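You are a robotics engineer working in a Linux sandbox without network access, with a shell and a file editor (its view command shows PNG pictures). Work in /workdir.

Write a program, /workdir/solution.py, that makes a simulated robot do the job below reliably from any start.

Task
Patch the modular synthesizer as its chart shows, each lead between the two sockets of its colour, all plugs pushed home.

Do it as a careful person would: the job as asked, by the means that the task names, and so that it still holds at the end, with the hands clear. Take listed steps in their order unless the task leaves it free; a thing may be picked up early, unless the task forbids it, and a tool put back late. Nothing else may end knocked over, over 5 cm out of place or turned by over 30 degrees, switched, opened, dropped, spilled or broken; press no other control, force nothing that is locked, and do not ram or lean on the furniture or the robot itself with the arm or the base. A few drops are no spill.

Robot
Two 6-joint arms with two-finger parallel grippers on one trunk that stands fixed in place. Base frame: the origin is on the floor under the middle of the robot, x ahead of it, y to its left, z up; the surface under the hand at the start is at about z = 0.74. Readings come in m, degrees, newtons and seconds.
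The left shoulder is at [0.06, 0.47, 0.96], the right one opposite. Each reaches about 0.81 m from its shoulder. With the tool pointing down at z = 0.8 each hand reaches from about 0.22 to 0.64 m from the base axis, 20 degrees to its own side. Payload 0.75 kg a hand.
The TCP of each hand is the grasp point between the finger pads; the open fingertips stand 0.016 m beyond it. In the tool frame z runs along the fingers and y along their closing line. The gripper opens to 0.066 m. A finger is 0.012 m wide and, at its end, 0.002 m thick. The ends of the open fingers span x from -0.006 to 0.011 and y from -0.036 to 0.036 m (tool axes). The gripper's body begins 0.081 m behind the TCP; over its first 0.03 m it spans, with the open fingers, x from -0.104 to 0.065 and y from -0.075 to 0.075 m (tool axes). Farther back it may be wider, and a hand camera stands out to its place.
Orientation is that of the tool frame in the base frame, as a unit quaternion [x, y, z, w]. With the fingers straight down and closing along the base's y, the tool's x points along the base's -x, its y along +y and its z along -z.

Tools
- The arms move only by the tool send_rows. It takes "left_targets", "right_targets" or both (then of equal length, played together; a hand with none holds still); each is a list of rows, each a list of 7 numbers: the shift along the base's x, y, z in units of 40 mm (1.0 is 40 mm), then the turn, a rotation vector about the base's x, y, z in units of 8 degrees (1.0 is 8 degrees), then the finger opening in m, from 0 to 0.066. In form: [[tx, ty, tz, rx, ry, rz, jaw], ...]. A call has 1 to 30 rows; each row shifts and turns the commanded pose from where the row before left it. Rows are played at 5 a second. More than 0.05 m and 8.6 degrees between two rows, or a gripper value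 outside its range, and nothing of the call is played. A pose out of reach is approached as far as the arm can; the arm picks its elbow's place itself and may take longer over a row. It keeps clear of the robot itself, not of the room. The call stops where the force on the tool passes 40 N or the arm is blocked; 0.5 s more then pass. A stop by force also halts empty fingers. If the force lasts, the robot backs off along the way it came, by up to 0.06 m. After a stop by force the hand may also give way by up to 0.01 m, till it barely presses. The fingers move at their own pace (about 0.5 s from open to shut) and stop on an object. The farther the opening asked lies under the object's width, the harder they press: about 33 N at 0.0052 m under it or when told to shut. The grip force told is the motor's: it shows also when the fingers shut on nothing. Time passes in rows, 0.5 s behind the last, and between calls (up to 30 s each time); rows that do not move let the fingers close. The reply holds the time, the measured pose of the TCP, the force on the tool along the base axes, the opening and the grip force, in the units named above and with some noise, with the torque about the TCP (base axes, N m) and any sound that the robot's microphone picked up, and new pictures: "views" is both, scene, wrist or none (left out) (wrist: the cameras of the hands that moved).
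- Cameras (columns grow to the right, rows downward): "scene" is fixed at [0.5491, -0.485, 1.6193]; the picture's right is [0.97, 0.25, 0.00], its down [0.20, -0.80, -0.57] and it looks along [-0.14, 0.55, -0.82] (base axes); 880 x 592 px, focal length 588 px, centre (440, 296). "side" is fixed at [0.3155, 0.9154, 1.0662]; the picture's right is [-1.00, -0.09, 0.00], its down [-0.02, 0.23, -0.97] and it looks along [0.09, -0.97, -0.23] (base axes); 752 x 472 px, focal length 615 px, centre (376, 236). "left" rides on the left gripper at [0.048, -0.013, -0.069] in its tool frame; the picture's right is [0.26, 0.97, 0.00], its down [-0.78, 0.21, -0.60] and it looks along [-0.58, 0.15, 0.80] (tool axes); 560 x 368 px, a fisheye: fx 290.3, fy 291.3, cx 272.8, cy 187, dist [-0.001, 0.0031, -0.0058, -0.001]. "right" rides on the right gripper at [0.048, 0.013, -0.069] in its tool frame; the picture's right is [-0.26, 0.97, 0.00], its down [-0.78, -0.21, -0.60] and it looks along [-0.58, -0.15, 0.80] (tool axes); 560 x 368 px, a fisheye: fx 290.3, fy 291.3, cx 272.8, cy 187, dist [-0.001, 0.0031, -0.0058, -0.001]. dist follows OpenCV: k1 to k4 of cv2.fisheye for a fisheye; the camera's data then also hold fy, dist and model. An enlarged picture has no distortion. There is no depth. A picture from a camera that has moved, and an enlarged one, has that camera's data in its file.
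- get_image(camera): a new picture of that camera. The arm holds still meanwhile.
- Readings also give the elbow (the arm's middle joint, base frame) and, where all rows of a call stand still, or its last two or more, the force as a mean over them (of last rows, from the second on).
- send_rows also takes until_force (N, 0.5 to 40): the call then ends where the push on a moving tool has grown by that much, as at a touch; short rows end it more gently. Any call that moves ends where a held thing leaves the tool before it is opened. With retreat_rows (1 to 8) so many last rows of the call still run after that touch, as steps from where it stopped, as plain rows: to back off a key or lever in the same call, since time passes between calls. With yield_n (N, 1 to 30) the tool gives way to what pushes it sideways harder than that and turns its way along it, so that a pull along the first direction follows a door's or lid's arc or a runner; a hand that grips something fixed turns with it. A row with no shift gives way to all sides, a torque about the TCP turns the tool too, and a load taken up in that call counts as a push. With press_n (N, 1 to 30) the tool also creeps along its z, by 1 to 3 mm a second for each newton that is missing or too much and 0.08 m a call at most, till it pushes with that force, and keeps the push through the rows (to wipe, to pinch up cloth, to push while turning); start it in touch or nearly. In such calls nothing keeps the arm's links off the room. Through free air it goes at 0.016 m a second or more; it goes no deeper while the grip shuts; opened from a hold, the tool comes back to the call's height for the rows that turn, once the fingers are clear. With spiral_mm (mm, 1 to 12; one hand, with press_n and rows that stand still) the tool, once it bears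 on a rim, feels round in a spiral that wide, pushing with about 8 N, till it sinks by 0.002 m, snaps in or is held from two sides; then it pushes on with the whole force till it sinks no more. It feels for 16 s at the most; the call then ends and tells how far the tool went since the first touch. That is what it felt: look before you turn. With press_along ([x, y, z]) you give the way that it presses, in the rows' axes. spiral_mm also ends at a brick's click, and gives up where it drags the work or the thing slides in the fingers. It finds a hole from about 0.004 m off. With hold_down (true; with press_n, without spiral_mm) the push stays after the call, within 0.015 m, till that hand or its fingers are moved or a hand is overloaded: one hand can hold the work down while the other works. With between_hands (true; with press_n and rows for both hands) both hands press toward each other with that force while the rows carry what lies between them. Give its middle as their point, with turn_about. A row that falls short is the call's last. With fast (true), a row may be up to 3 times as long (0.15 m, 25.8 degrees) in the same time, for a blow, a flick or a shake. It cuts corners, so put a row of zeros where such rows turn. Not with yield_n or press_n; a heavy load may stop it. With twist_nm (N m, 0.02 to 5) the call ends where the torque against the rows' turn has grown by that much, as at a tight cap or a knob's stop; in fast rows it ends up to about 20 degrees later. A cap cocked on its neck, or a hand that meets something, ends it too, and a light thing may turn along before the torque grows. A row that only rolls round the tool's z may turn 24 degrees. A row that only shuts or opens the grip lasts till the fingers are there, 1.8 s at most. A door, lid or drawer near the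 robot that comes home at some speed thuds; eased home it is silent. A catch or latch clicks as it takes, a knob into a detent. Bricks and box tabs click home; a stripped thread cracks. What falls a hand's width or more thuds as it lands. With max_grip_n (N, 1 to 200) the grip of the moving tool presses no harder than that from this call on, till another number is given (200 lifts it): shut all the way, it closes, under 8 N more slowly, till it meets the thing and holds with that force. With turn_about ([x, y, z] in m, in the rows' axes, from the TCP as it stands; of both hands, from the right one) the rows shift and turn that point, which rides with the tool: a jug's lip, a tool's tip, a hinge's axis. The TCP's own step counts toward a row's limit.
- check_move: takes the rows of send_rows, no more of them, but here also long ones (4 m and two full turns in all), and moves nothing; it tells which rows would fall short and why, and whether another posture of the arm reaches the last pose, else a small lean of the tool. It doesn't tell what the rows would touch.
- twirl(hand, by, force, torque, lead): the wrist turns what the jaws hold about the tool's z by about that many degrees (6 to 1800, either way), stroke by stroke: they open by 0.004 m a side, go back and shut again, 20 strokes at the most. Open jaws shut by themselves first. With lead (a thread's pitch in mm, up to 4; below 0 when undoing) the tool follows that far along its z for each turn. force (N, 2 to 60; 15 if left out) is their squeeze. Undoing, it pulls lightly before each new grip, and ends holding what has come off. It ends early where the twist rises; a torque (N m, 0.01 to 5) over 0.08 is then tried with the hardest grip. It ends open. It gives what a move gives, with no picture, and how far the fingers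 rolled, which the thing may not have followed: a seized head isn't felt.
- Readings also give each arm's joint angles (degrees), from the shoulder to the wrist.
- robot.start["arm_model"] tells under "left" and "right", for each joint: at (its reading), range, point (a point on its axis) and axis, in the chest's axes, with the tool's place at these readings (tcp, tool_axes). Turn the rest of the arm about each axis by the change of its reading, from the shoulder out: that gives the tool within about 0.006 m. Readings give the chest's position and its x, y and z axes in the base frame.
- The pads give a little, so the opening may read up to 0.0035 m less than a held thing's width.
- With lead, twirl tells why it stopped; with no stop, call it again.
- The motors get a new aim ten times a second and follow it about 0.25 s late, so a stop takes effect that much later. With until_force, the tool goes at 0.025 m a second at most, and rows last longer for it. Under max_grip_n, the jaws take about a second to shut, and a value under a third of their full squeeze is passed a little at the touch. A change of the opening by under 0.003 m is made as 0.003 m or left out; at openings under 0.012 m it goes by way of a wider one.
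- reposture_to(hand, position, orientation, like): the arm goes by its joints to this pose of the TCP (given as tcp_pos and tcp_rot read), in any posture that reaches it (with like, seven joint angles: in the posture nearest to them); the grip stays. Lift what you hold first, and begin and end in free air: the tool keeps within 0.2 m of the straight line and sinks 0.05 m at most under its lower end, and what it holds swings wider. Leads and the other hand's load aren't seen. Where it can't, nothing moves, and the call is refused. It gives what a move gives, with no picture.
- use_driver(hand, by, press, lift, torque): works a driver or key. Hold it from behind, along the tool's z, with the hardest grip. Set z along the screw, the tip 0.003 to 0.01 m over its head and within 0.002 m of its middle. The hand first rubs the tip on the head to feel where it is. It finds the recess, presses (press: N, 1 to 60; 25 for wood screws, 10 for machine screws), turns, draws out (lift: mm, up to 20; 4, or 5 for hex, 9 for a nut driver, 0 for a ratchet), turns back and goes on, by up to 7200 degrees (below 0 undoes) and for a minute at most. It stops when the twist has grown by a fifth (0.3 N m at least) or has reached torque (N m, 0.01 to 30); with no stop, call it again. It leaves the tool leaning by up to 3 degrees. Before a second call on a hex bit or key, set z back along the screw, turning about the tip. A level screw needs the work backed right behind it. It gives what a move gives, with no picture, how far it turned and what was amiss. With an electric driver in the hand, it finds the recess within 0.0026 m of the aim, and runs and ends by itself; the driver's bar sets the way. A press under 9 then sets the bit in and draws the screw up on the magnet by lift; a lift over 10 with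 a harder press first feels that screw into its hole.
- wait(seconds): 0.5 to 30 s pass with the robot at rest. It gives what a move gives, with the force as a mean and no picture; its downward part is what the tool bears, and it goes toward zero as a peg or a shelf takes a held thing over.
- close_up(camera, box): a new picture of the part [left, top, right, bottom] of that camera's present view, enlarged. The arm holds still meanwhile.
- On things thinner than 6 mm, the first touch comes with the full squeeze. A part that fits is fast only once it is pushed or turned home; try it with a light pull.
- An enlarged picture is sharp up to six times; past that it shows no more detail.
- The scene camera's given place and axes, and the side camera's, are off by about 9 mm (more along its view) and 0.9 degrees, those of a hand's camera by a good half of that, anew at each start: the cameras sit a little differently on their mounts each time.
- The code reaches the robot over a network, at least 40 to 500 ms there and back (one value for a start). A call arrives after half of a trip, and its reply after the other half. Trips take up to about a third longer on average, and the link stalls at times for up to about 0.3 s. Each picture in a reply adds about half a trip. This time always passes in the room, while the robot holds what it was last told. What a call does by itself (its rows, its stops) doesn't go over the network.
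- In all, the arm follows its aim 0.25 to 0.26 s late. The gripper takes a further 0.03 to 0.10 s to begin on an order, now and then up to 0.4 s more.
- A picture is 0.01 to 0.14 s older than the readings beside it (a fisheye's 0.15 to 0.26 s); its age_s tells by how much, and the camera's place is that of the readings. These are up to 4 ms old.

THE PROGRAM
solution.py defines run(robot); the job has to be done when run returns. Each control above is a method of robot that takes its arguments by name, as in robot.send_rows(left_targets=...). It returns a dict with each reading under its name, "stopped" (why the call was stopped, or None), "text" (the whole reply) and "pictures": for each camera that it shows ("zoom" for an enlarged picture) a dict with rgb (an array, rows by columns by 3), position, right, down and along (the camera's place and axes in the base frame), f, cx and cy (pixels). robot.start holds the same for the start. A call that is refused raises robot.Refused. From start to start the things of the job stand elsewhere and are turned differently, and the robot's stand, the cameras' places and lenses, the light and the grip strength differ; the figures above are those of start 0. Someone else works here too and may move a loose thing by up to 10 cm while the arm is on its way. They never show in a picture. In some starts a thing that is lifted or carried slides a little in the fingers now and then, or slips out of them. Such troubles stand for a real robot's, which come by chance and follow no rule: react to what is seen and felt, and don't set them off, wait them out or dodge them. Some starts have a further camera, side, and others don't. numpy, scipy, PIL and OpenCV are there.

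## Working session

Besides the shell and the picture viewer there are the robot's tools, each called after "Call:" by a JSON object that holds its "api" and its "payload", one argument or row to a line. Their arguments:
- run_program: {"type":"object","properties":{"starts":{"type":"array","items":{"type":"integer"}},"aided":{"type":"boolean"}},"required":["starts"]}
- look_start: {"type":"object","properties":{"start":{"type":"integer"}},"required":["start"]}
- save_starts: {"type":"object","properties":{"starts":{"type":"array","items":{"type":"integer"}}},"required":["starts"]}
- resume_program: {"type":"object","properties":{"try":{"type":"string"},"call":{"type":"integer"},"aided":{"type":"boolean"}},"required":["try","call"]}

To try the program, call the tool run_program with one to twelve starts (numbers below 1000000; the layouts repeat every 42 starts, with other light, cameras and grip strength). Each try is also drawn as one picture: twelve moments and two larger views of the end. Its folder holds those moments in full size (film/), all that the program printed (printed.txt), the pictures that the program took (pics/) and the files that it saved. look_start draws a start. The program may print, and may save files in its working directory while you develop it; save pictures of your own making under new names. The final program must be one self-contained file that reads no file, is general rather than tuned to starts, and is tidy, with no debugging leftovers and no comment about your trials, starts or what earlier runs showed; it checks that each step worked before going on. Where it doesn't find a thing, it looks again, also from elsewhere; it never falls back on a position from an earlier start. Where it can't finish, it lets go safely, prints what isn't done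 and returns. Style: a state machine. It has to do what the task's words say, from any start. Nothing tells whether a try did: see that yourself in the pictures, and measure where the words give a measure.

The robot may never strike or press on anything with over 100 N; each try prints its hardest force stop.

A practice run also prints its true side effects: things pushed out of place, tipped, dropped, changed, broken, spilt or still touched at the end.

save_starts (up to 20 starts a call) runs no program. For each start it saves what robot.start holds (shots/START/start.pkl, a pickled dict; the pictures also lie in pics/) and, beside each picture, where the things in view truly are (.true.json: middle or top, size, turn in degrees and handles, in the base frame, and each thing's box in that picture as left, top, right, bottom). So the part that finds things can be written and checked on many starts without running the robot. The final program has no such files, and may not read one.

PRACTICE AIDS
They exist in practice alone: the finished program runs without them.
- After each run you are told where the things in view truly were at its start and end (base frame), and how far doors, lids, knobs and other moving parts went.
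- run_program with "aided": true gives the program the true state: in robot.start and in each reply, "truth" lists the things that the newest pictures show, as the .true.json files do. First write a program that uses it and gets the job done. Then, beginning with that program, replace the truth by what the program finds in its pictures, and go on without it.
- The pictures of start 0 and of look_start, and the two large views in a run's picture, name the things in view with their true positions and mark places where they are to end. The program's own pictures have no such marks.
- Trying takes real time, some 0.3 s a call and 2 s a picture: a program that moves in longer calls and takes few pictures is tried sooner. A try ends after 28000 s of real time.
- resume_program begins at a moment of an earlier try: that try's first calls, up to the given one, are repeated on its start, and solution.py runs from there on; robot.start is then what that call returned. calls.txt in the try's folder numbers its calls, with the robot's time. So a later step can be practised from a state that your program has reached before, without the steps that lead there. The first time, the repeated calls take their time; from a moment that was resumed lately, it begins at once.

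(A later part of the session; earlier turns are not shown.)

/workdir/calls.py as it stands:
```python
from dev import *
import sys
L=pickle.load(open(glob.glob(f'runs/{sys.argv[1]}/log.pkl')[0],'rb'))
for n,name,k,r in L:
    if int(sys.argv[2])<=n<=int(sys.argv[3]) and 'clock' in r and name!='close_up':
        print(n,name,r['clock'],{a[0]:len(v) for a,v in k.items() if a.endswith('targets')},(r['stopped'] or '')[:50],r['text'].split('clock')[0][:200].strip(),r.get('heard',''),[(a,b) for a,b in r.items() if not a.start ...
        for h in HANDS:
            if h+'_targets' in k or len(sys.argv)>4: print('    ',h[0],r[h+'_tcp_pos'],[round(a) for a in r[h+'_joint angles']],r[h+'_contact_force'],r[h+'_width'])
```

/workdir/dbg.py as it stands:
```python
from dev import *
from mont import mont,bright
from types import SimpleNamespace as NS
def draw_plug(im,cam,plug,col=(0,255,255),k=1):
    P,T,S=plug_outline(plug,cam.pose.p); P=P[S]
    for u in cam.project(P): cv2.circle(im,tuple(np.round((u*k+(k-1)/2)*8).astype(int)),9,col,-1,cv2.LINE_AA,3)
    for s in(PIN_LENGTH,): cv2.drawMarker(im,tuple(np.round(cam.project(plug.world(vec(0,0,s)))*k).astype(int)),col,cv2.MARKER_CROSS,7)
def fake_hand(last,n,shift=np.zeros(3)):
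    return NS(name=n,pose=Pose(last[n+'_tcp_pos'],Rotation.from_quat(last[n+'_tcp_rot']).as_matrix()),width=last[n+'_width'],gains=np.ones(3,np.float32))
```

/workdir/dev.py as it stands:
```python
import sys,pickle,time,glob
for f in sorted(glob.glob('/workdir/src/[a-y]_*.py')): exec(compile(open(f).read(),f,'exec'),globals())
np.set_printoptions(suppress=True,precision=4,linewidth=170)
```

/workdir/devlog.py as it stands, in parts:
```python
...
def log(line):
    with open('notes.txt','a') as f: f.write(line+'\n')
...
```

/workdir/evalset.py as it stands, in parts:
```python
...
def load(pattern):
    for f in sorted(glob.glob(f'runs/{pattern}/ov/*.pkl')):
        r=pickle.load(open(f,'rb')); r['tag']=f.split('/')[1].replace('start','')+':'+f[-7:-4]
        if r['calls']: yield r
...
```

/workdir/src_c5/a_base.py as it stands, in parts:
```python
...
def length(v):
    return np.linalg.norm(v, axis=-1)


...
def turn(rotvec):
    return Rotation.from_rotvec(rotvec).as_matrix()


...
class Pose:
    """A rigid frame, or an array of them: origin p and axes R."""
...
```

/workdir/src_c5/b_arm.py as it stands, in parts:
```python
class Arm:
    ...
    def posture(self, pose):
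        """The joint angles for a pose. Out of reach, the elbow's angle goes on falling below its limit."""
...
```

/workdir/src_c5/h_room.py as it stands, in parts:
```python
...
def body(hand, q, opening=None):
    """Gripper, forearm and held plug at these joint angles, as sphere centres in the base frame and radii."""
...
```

View /workdir/v/m.png

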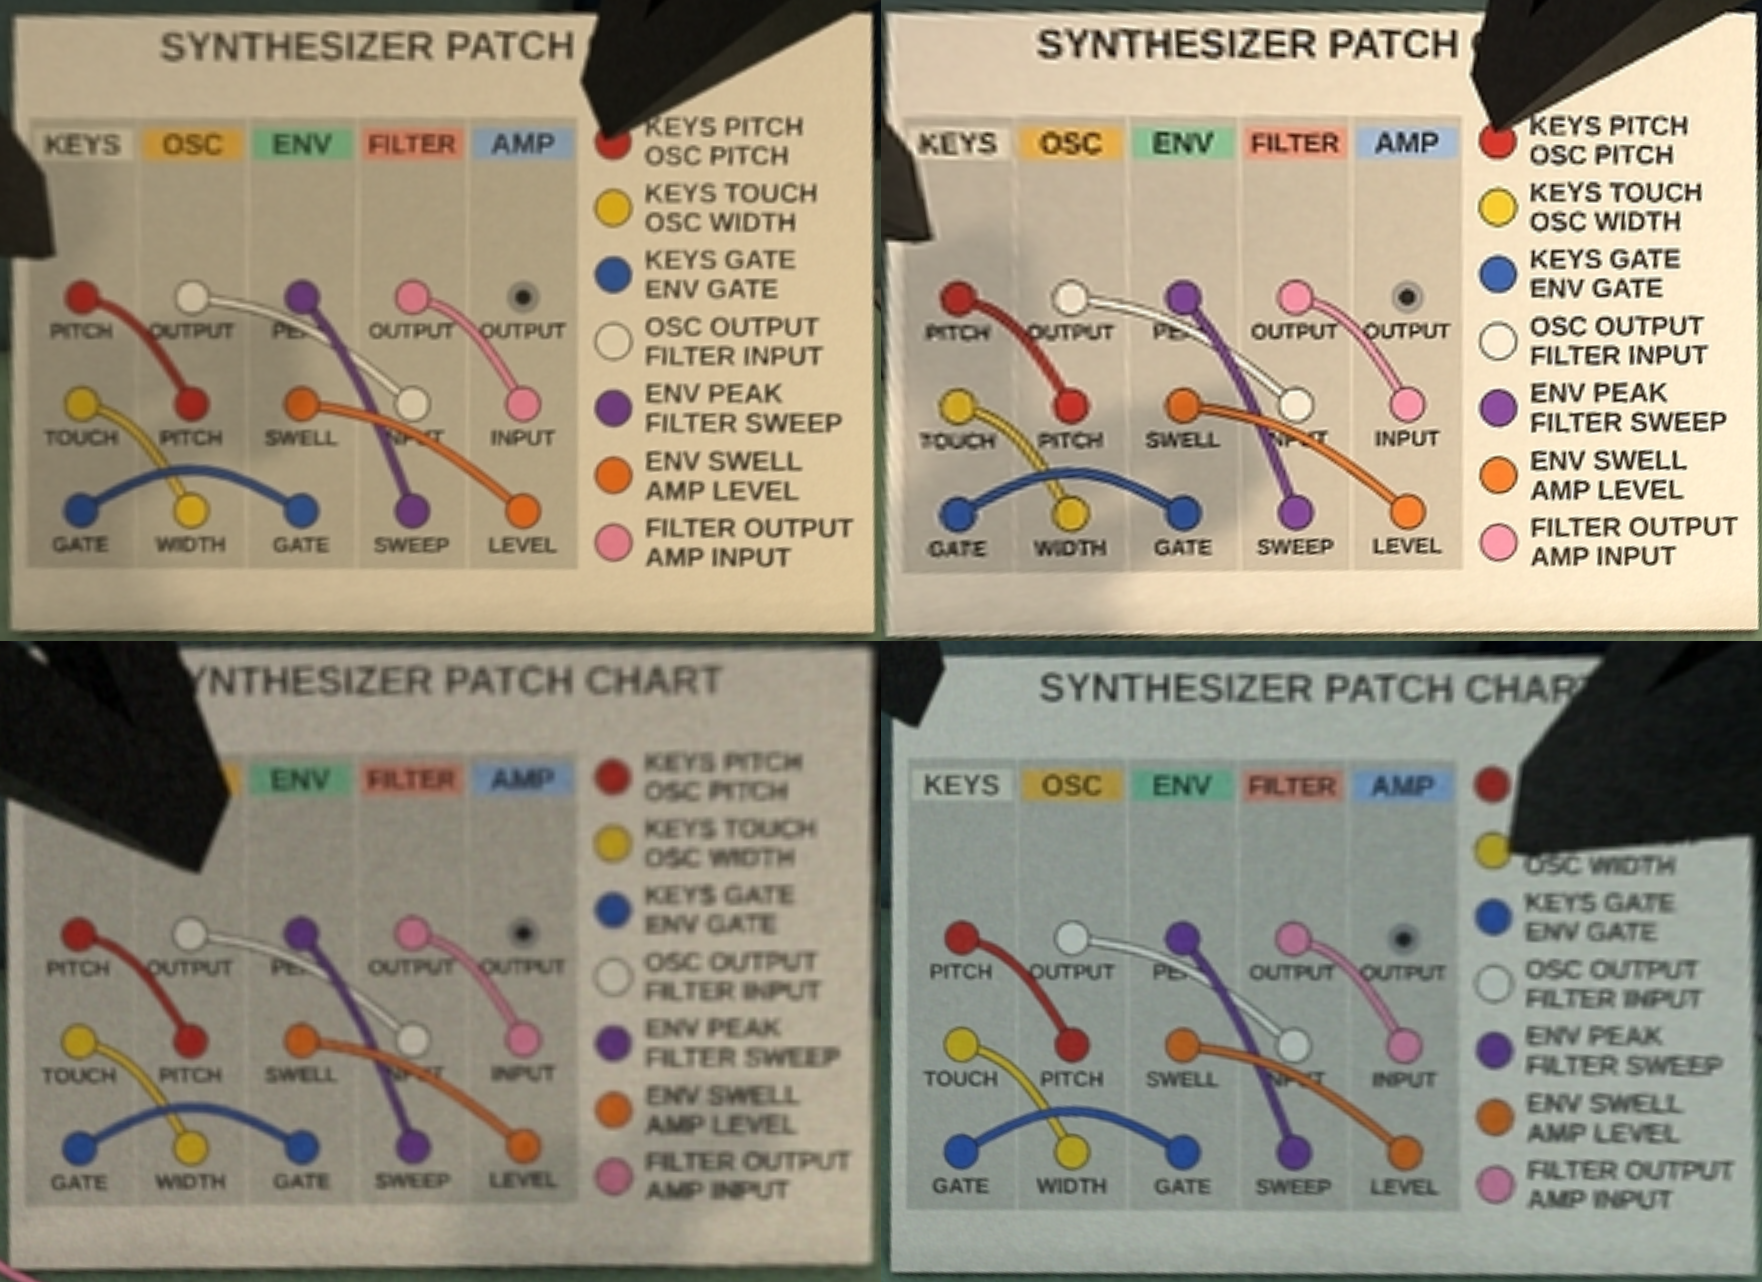

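```bash
cd /workdir && cat > t32.py <<'E'
from devlog import *
def path(run,n):
    L={l[0]:l for l in pickle.load(open(f'runs/{run}/log.pkl','rb'))}
    prev=max(m for m in L if m<n and 'clock' in L[m][3]); r0=L[prev][3]; k=L[n][2]; r1=L[n][3]
    j=pickle.load(open(sorted(glob.glob(f'runs/{run}/cp/*.pkl'),key=lambda f:abs(int(f.split('/')[-1][:-4])-n))[0],'rb'))[0]
    B={}
    for h in j.hands:
        P=[Pose(r0[h.name+'_tcp_pos'],Rotation.from_quat(r0[h.name+'_tcp_rot']).as_matrix())]
        for row in k.get(h.name+'_targets',[[0]*7]*len(next(iter(k.values())))):
            P.append(Pose(P[-1].p+0.04*vec(*row[:3]),turn(np.radians(8)*vec(*row[3:6]))@P[-1].R))
        q=np.array([h.arm.posture(p)+h.offsets for p in P]); B[h]=body(h,q); print(h.name,np.degrees(q[[0,-1]]).round(),P[-1].p,r1[h.name+'_tcp_pos'],r1[h.name+'_contact_force'])
    a,b=B.values(); D=length(a[0][:,:,None]-b[0][:,None])-a[1][:,None]-b[1]
    print([(round(d.min()*1e3),*map(int,np.unravel_index(d.argmin(),d.shape))) for d in D[::2]])
path('026_start3',303); path('026_start3',324)
E
python t32.py; grep -B3 -A3 -E '^(301|322) ' runs/026_start3/notes.txt | cut -c1-100; python calls.py 026_start3 301 304 both | cut -c1-170
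```

```text
left [[ 60.  32.  32. -63.  68.  98.]
 [ 79.  31.  38. -74.  75. 116.]] [ 0.3431 -0.0471  1.2603] [0.3458, -0.0365, 1.2751] [0.8, 4.4, 1.8]
right [[ 65.  14.  57. -54.  56.  48.]
 [ 81.  46.  56. -98.  85. 102.]] [0.353  0.0578 1.0825] [0.3626, 0.0505, 1.0932] [0.4, -8.9, 5.1]
[(6, 22, 2), (12, 22, 6), (3, 22, 8), (25, 22, 20), (42, 22, 20), (46, 16, 20), (35, 16, 20), (39, 16, 20), (43, 16, 20), (45, 16, 20)]
left [[70. 21. 42. 16. 84. 46.]
 [52. 21. 43. 69. 67. 67.]] [ 0.255  -0.06    1.3264] [0.1724, -0.0568, 1.2398] [2.6, -3.9, 4.7]
right [[ 43.  20.  47.  61. 112.  32.]
 [ 33.  33.  55. 112. 115.  51.]] [ 0.3278 -0.1013  1.2574] [0.3026, -0.1285, 1.332] [7.4, 3.2, 5.3]
[(23, 20, 16), (19, 9, 0), (22, 20, 10), (21, 20, 8), (14, 20, 0), (24, 20, 0), (59, 20, 1), (88, 12, 1), (80, 12, 0), (85, 9, 0), (70, 7, 0), (70, 5, 0), (75, 5, 0), (77, 5, 0)]
   105 take 0.0 [3.9 -0.2 -1.6] 0.89
   106 take 0.0 [2.5 0.6 -0.3] 0.88
   106 width 4.8
301 let_hang pink t=497 real=664
   106 let hang 0.0
305 hand_over pink t=512 real=684
   107 held left [-17.9 -0.0 6.5] 79.3 0.03 4.8
--
   112 take 0.0 [-9.8 -5.9 -15.0] 0.79
!! 318 hand_over: the right hand does not get at the barrel
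320 recover pink t=536 real=729
322 hand_over pink t=538 real=733
   114 held left [-17.9 -0.0 6.5] 79.3 0.03 4.8
   114 pass 0.0 [263 -75.4 1294] [-0.84 0.08 0.54]
!! 324 hand_over: the plug slipped out of the left hand
301 send_rows 496.8 {'l': 2}    []
     l [0.4016, -0.0262, 0.9738] [74, 52, 0, 52, -77, 85, 108] [4.8, -11.5, 0.6] 0.0048
     r [0.3106, -0.0432, 1.2376] [57, -2, 0, 73, 8, 56, 27] [-1.3, -1.1, -0.8] 0.0048
302 send_rows 504.1 {'r': 19, 'l': 19}    []
     l [0.496, 0.0419, 1.2679] [60, 32, 0, 32, -61, 67, 97] [13.0, -22.4, 10.9] 0.0048
     r [0.4217, -0.0336, 1.2792] [64, 14, 0, 56, -53, 56, 47] [-5.0, -13.0, -9.0] 0.0048
303 send_rows 508.5 {'r': 19, 'l': 19}    [('the left wrist leant on something, up to 19 N', '')]
     l [0.3458, -0.0365, 1.2751] [79, 30, 0, 36, -73, 74, 113] [0.8, 4.4, 1.8] 0.0048
     r [0.3626, 0.0505, 1.0932] [79, 46, 0, 56, -98, 86, 101] [0.4, -8.9, 5.1] 0.0048
304 send_rows 510.1 {'r': 1}    []
     l [0.3371, -0.0413, 1.2753] [80, 30, 0, 36, -73, 74, 114] [-3.0, 14.5, -7.1] 0.0048
     r [0.3642, 0.0494, 1.0932] [79, 46, 0, 56, -98, 86, 101] [1.7, 11.7, -0.6] 0.0259
```

```bash
cd /workdir && wc -l src/*.py
```

```text
  178 src/a_base.py
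   48 src/b_arm.py
  189 src/c_motion.py
  101 src/e_sight.py
  212 src/f_plug.py
  129 src/g_panel.py
  191 src/h_room.py
  258 src/i_plans.py
  163 src/j_work.py
  301 src/k_job.py
 1770 total
```

```bash
cd /workdir && cat src/a_base.py src/b_arm.py src/c_motion.py
```

```text
import contextlib
import functools
import itertools
import math

import cv2
import numpy as np
from scipy import ndimage
from scipy.optimize import least_squares
from scipy.spatial.transform import Rotation

HANDS = ("left", "right")
SIDE = {"left": 1, "right": -1}
OTHER = {"left": "right", "right": "left"}
UP = np.array([0.0, 0.0, 1.0])
CHANCE = np.random.default_rng(1)


def vec(*values):
    return np.array(values, float)


def norm(v):
    return float(np.linalg.norm(v))


def length(v):
    return np.linalg.norm(v, axis=-1)


def over(x):
    return np.maximum(x, 0)


def ramp(x, low, high):
    return np.clip((x - low) / (high - low), 0, 1)


def unit(v):
    return v / np.maximum(np.linalg.norm(v, axis=-1, keepdims=True), 1e-12)


def turn(rotvec):
    return Rotation.from_rotvec(rotvec).as_matrix()


def rotvec_of(matrix):
    return Rotation.from_matrix(matrix).as_rotvec()


def rot_about(axis, angle):
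    """Rotation matrices about one coordinate axis, for an angle or an array of angles."""
    i, j = (axis + 1) % 3, (axis + 2) % 3
    matrix = np.zeros(np.shape(angle) + (3, 3))
    matrix[..., axis, axis] = 1
    matrix[..., i, i] = matrix[..., j, j] = np.cos(angle)
    matrix[..., j, i] = np.sin(angle)
    matrix[..., i, j] = -matrix[..., j, i]
    return matrix


rot_x, rot_y, rot_z = (functools.partial(rot_about, axis) for axis in range(3))


def turn_onto(a, b):
    """The smallest rotation that takes direction a to direction b."""
    axis = np.cross(a, b)
    return turn(unit(axis) * math.atan2(norm(axis), a @ b))


def degrees_between(a, b):
    return math.degrees(math.atan2(norm(np.cross(a, b)), a @ b))


def compass(heading):
    return vec(math.cos(math.radians(heading)), math.sin(math.radians(heading)), 0)


def heading_of(v):
    return math.degrees(math.atan2(v[1], v[0]))


def tool(heading, tilt=0.0):
    """Tool axes with the fingers tilted from straight down toward the heading, the camera behind."""
    return rot_z(np.radians(heading)) @ rot_y(math.pi - np.radians(tilt))


class Pose:
    """A rigid frame, or an array of them: origin p and axes R."""

    def __init__(self, p, R):
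        self.p, self.R = np.array(p, float), np.array(R, float)

    def __matmul__(self, other):
        return Pose(self.p + (self.R @ other.p[..., None])[..., 0], self.R @ other.R)

    def __getitem__(self, index):
        return Pose(self.p[index], self.R[index])

    @property
    def z(self):
        return self.R[..., 2]

    def inverse(self):
        back = np.swapaxes(self.R, -1, -2)
        return Pose(-(back @ self.p[..., None])[..., 0], back)

    def ahead(self, distance):
        """The same frame moved along its own z."""
        return Pose(self.p + np.asarray(distance)[..., None] * self.z, self.R)

    def world(self, points):
        return np.asarray(points) @ self.R.T + self.p

    def spread(self, points):
        """A list of points placed in each of an array of frames."""
        return points @ np.swapaxes(self.R, -1, -2) + self.p[..., None, :]

    def local(self, points):
        return (np.asarray(points) - self.p) @ self.R

    def shifted(self, by):
        return Pose(self.p + by, self.R)

    def toward(self, other, part):
        return Pose(self.p + part * (other.p - self.p), turn(part * rotvec_of(other.R @ self.R.T)) @ self.R)

    def gap(self, other):
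        """Distance in m and angle in degrees to another pose."""
        return norm(other.p - self.p), math.degrees(norm(rotvec_of(other.R @ self.R.T)))


class Camera:
    """One picture with the geometry of the camera that took it."""

    def __init__(self, picture):
        u, _, vt = np.linalg.svd(np.array([picture["right"], picture["down"], picture["along"]], float).T)
        self.pose = Pose(picture["position"], u @ vt)
        self.focal = vec(picture["f"], picture.get("fy", picture["f"]))
        self.centre = vec(picture["cx"], picture["cy"])
        self.dist = picture["dist"] if picture.get("model") == "fisheye" else None
        self.rgb = np.ascontiguousarray(picture["rgb"])

    def project(self, points):
        c = self.pose.local(points)
        if self.dist is None:
            scale = 1 / np.maximum(c[..., 2], 1e-4)
        else:
            radius = np.hypot(c[..., 0], c[..., 1]) + 1e-12
            angle = np.arctan2(radius, c[..., 2])
            scale = angle * np.polyval([*self.dist[::-1], 1], angle ** 2) / radius
        return c[..., :2] * scale[..., None] * self.focal + self.centre

    def rays(self, pixels):
        """View directions of the pixels of an undistorted picture."""
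        xy = (np.asarray(pixels, float) - self.centre) / self.focal
        return unit(np.concatenate([xy, np.ones_like(xy[..., :1])], -1)) @ self.pose.R.T

    def sees(self, points, margin=2):
        uv = self.project(points)
        return np.all((uv > margin) & (uv < vec(*self.rgb.shape[1::-1]) - 1 - margin), -1)

    def sample(self, image, points):
        return pixels_at(image, self.project(points))


def pixels_at(image, uv):
    """Interpolated values of an image at any array of pixel positions, zero outside it."""
    flat = np.clip(uv.reshape(-1, 2), -9, 9999).astype(np.float32)
    padded = np.pad(flat, ((0, -len(flat) % 1024), (0, 0))).reshape(-1, 1024, 2)
    values = cv2.remap(image, padded, None, cv2.INTER_LINEAR).reshape(-1, *image.shape[2:])
    return values[:len(flat)].reshape(*uv.shape[:-1], *image.shape[2:])


def plane_points(pose, half_x, half_y, step):
    xs = np.arange(-round(half_x / step), round(half_x / step) + 1) * step
    ys = np.arange(-round(half_y / step), round(half_y / step) + 1) * step
    return pose.p + xs[:, None, None] * pose.R[:, 0] + ys[None, :, None] * pose.R[:, 1]
class Arm:
    """Closed-form kinematics of one arm, for single postures or arrays of them."""

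    UPPER, OFFSET, FORE, HAND = 0.3, 0.0595, 0.3, 0.2
    REAL_JOINTS = [0, 1, 3, 4, 5, 6]

    def __init__(self, start, name):
        model = start["arm_model"][name]
        self.shoulder = np.array(model["point"][1]) + start["chest position"]
        self.low, self.high = np.radians(model["range"])[self.REAL_JOINTS].T
        self.low[2], self.low[4] = math.radians(25), math.radians(8)  # elbow and wrist stay bent to one side
        self.sign = -SIDE[name]

    def links(self, q):
        """The elbow, the wrist and the tool's pose at these joint angles."""
        q = np.moveaxis(q, -1, 0)
        upper = rot_z(self.sign * q[0]) @ rot_y(q[1])
        fore = upper @ rot_y(q[2])
        axes = fore @ rot_z(self.sign * q[3]) @ rot_y(q[4]) @ rot_z(self.sign * q[5])
        elbow = self.shoulder + upper @ vec(self.OFFSET, 0, self.UPPER)
        wrist = elbow + self.FORE * fore[..., 2]
        return elbow, wrist, Pose(wrist, axes).ahead(self.HAND)

    def forward(self, q):
        return self.links(q)[2]

    def posture(self, pose):
        """The joint angles for a pose. Out of reach, the elbow's angle goes on falling below its limit."""
        reach = pose.ahead(-self.HAND).p - self.shoulder
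        upper, distance = math.hypot(self.UPPER, self.OFFSET), length(reach)
        swing = np.arctan2(reach[..., 1], reach[..., 0])
        crank = math.atan2(self.OFFSET, self.UPPER)
        bend = np.arccos(np.clip((distance ** 2 - upper ** 2 - self.FORE ** 2) / (2 * upper * self.FORE), -1, 1))
        lift = (np.arctan2(length(reach[..., :2]), reach[..., 2]) - crank
                - np.arctan2(self.FORE * np.sin(bend), upper + self.FORE * np.cos(bend)))
        W = np.swapaxes(rot_z(swing) @ rot_y(lift + bend + crank), -1, -2) @ pose.R
        return np.stack([self.sign * swing, lift, bend + crank - 10 * over(distance - upper - self.FORE),
                         self.sign * np.arctan2(W[..., 1, 2], W[..., 0, 2]), np.arccos(np.clip(W[..., 2, 2], -1, 1)),
                         self.sign * np.arctan2(W[..., 2, 1], -W[..., 2, 0])], -1)

    def torques(self, q, point, force):
        """The joints' torques that put a force on a point that rides with the tool."""
        moved = self.forward(q + 1e-6 * np.eye(6)).spread(self.forward(q).local(point)[None])[:, 0]
        return (moved - point) @ force / 1e-6

    def strain(self, q, margin=14):
        """By how many degrees the joints come nearer to their limits than the margin."""
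        return over(margin - np.degrees(np.minimum(q - self.low, self.high - q))).sum(-1)
OPEN = 0.066


class Setback(Exception):
    """A step did not work; the state machine looks again and recovers."""


class Hand:
    """One arm with its readings, the slack in its joints and the plug that it holds."""

    DEAD_BAND = np.radians([0.17, 0.76, 0.42, 0.18, 0.2, 0.2])
    BREAKAWAY = np.radians([0.09, 0.13, 0.14, 0.22, 0.25, 0.25])
    STIFFNESS = vec(65, 255, 385, 80, 130, 35)

    def __init__(self, start, name):
        self.name, self.arm = name, Arm(start, name)
        self.offsets, self.slack, self.lens_shift = np.zeros(6), np.zeros(6), np.zeros(3)
        self.gains = np.ones(3, np.float32)
        self.jaw = OPEN
        self.hold, self.held = None, None
        self.read(start)
        self.fisheye = Camera(start["pictures"][name])
        self.mount = self.pose.inverse() @ self.fisheye.pose

    def read(self, reply):
        self.width = reply[self.name + "_width"]
        self.force = np.array(reply[self.name + "_contact_force"])
        self.locate(Pose(reply[self.name + "_tcp_pos"], Rotation.from_quat(reply[self.name + "_tcp_rot"]).as_matrix()))

    def locate(self, told):
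        """Take the tool's pose as the motors tell it, and correct it by the joints' offsets."""
        self.q = self.arm.posture(told) + self.offsets
        self.pose = self.arm.forward(self.q)

    @property
    def eye(self):
        return self.pose @ self.mount.shifted(self.lens_shift)

    @property
    def plug(self):
        return self.pose @ self.held

    def rows(self, path):
        """Rows that lead along the joint path; they cross each joint's dead band where it reverses."""
        slacks, slack = [self.slack], np.zeros(6)
        for change in np.diff([self.q, *path], axis=0):
            slack = np.clip(slack + change / self.BREAKAWAY, -1, 1)
            slacks.append(slack)
        return self.steps(np.array([self.q, *path]) + np.array(slacks) * self.DEAD_BAND), slack

    def steps(self, aims):
        """Rows that take the motors' aim from each of these postures to the next."""
        poses = self.arm.forward(aims - self.offsets)
        turns = rotvec_of(poses.R[1:] @ np.swapaxes(poses.R[:-1], 1, 2))
        return np.c_[np.diff(poses.p, axis=0) / 0.04, np.degrees(turns) / 8, np.full(len(turns), self.jaw)]

    def still(self, count):
        return [[0] * 6 + [self.jaw]] * count

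    def note_slack(self, before, goal, slack):
        """Work out where in its dead band each joint has come to rest."""
        moved = self.q - before
        left_over = slack + (goal - self.q) / self.DEAD_BAND
        if np.abs(moved).max() > math.radians(8):
            self.slack = slack
        else:
            trust = np.where(np.abs(moved) > self.BREAKAWAY, 0.55, 0.2)
            self.slack = left_over + trust * (np.clip(moved / self.BREAKAWAY, -1, 1) - left_over)


def eased(count):
    """Parts of a way for so many rows, with a gentle start and end."""
    t = np.arange(1, count + 1) / count
    return t if count < 4 else t - 0.8 * np.sin(math.tau * t) / math.tau


def straight(hand, goals):
    """The joint route on which the tool goes straight to each of the goals in turn."""
    poses = [hand.pose]
    for goal in goals:
        distance, angle = poses[-1].gap(goal)
        poses += [poses[-1].toward(goal, part) for part in np.linspace(0, 1, 2 + int(max(distance / 0.015, angle / 4)))[1:]]
    route = np.array([hand.arm.posture(pose) for pose in poses])
    strain = hand.arm.strain(route, margin=3)
    if strain.max() > strain[0] + 0.5 or np.abs(np.diff(route, axis=0)).max() > 0.8:
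        raise Setback(f"the {hand.name} hand cannot reach its aim")
    return route


class Rig:
    """Both arms and their cameras."""

    def __init__(self, robot):
        self.robot = robot
        self.hands = [Hand(robot.start, name) for name in HANDS]
        self.scene = Camera(robot.start["pictures"]["scene"])
        self.snaps = 0

    def take(self, reply):
        """Take in the readings of a reply."""
        self.snaps += "snap" in str(reply.get("heard"))
        for hand in self.hands:
            hand.read(reply)
        for hand in self.hands:
            if hand.hold and hand.width < 0.0025:
                hand.hold = None
                raise Setback(f"the plug slipped out of the {hand.name} hand")

    def send(self, rows):
        """Play rows for one or both hands."""
        reply = self.robot.send_rows(**{hand.name + "_targets": targets for hand, targets in rows.items()})
        if reply["stopped"]:
            for hand in rows:
                hand.slack = np.zeros(6)
        self.take(reply)
        if reply["stopped"]:
            raise Setback(reply["stopped"])

    def wait(self, seconds):
        self.take(self.robot.wait(seconds=seconds))

    def play(self, paths):
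        """Go along joint paths of equal length, and let the arms come to rest."""
        plans = {hand: (hand.q, *hand.rows(path)) for hand, path in paths.items()}
        longest = np.max([np.maximum(length(rows[:, :3]) / 1.24, length(rows[:, 3:6]) / 1.07)
                          for _, rows, _ in plans.values()], axis=0)
        pieces = np.ceil(longest + 1e-9).astype(int)
        targets = {}
        for hand, (_, rows, _) in plans.items():
            rows[:, :6] /= pieces[:, None]
            targets[hand] = np.repeat(rows, pieces, axis=0).tolist() + hand.still(2)
        for first in range(0, pieces.sum() + 2, 30):
            self.send({hand: rows[first:first + 30] for hand, rows in targets.items()})
        for hand, (before, _, slack) in plans.items():
            hand.note_slack(before, paths[hand][-1], slack)

    def follow(self, routes, speed=1.0):
        """Go along joint routes together, at an eased pace."""
        marks = {}
        for hand, route in routes.items():
            poses = hand.arm.forward(route)
            gaps = np.array([poses[i].gap(poses[i + 1]) for i in range(len(route) - 1)]) / (0.024, 4.4)
            swings = np.degrees(np.abs(np.diff(route, axis=0)).max(1)) / 7
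            marks[hand] = np.r_[0, np.cumsum(np.maximum(gaps.max(1), swings) + 1e-6)] / speed
        total = math.ceil(max(mark[-1] for mark in marks.values()))
        legs = math.ceil(total / 26)
        for leg in range(legs):
            parts = (leg + eased(math.ceil(total / legs))) / legs
            self.play({hand: np.array([np.interp(parts * marks[hand][-1], marks[hand], joint) for joint in route.T]).T
                       for hand, route in routes.items()})

    def go(self, hand, *goals, speed=1.0):
        """Move one tool straight to each pose in turn."""
        self.follow({hand: straight(hand, goals)}, speed)

    def grip(self, hand, opening, rows=1):
        hand.jaw = opening
        self.send({hand: hand.still(rows)})

    def push_down(self, hand, pose, force):
        """Push the held plug straight down from a pose: each joint aims beyond it by what that force bends it."""
        torques = hand.arm.torques(hand.q, hand.plug.p, -force * UP)
        aim = hand.arm.posture(pose) + torques / hand.STIFFNESS + 0.8 * np.clip(2 * torques, -1, 1) * hand.DEAD_BAND
        self.send({hand: hand.steps(np.linspace(hand.q + hand.slack * hand.DEAD_BAND, aim, 5)).tolist() + hand.still(2)})
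        hand.slack = (aim - hand.q) / hand.DEAD_BAND

    def overview(self, point, radius):
        """An enlarged picture from the scene camera of what lies within a radius of a point."""
        size = vec(*self.scene.rgb.shape[1::-1])
        middle, half = np.clip(self.scene.project(point), 0, size), self.scene.focal[0] * radius / norm(point - self.scene.pose.p)
        return self.close_up("scene", [*np.maximum(middle - half, 0), *np.minimum(middle + half, size)])

    def close_up(self, camera, box):
        return Camera(self.robot.close_up(camera=camera, box=[int(edge) for edge in box])["pictures"]["zoom"])

    def picture(self, hand, box):
        """An enlarged picture of a part of the hand's view, with the camera at its corrected place."""
        camera = self.close_up(hand.name, box)
        hand.locate(camera.pose @ hand.mount.inverse())
        camera.pose = hand.eye
        return camera

    def look(self, hand, point, radius):
        """An enlarged picture of what lies within a radius of a point."""
        hand.fisheye.pose = hand.eye
        height, width = hand.fisheye.rgb.shape[:2]
        half = np.clip(hand.fisheye.focal[0] * math.atan2(radius, norm(point - hand.eye.p)), 45, 200)
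        u, v = np.clip(hand.fisheye.project(point), 10, (width - 10, height - 10))
        return self.picture(hand, [max(u - half, 0), max(v - half, 0), min(u + half, width), min(v + half, height)])
```

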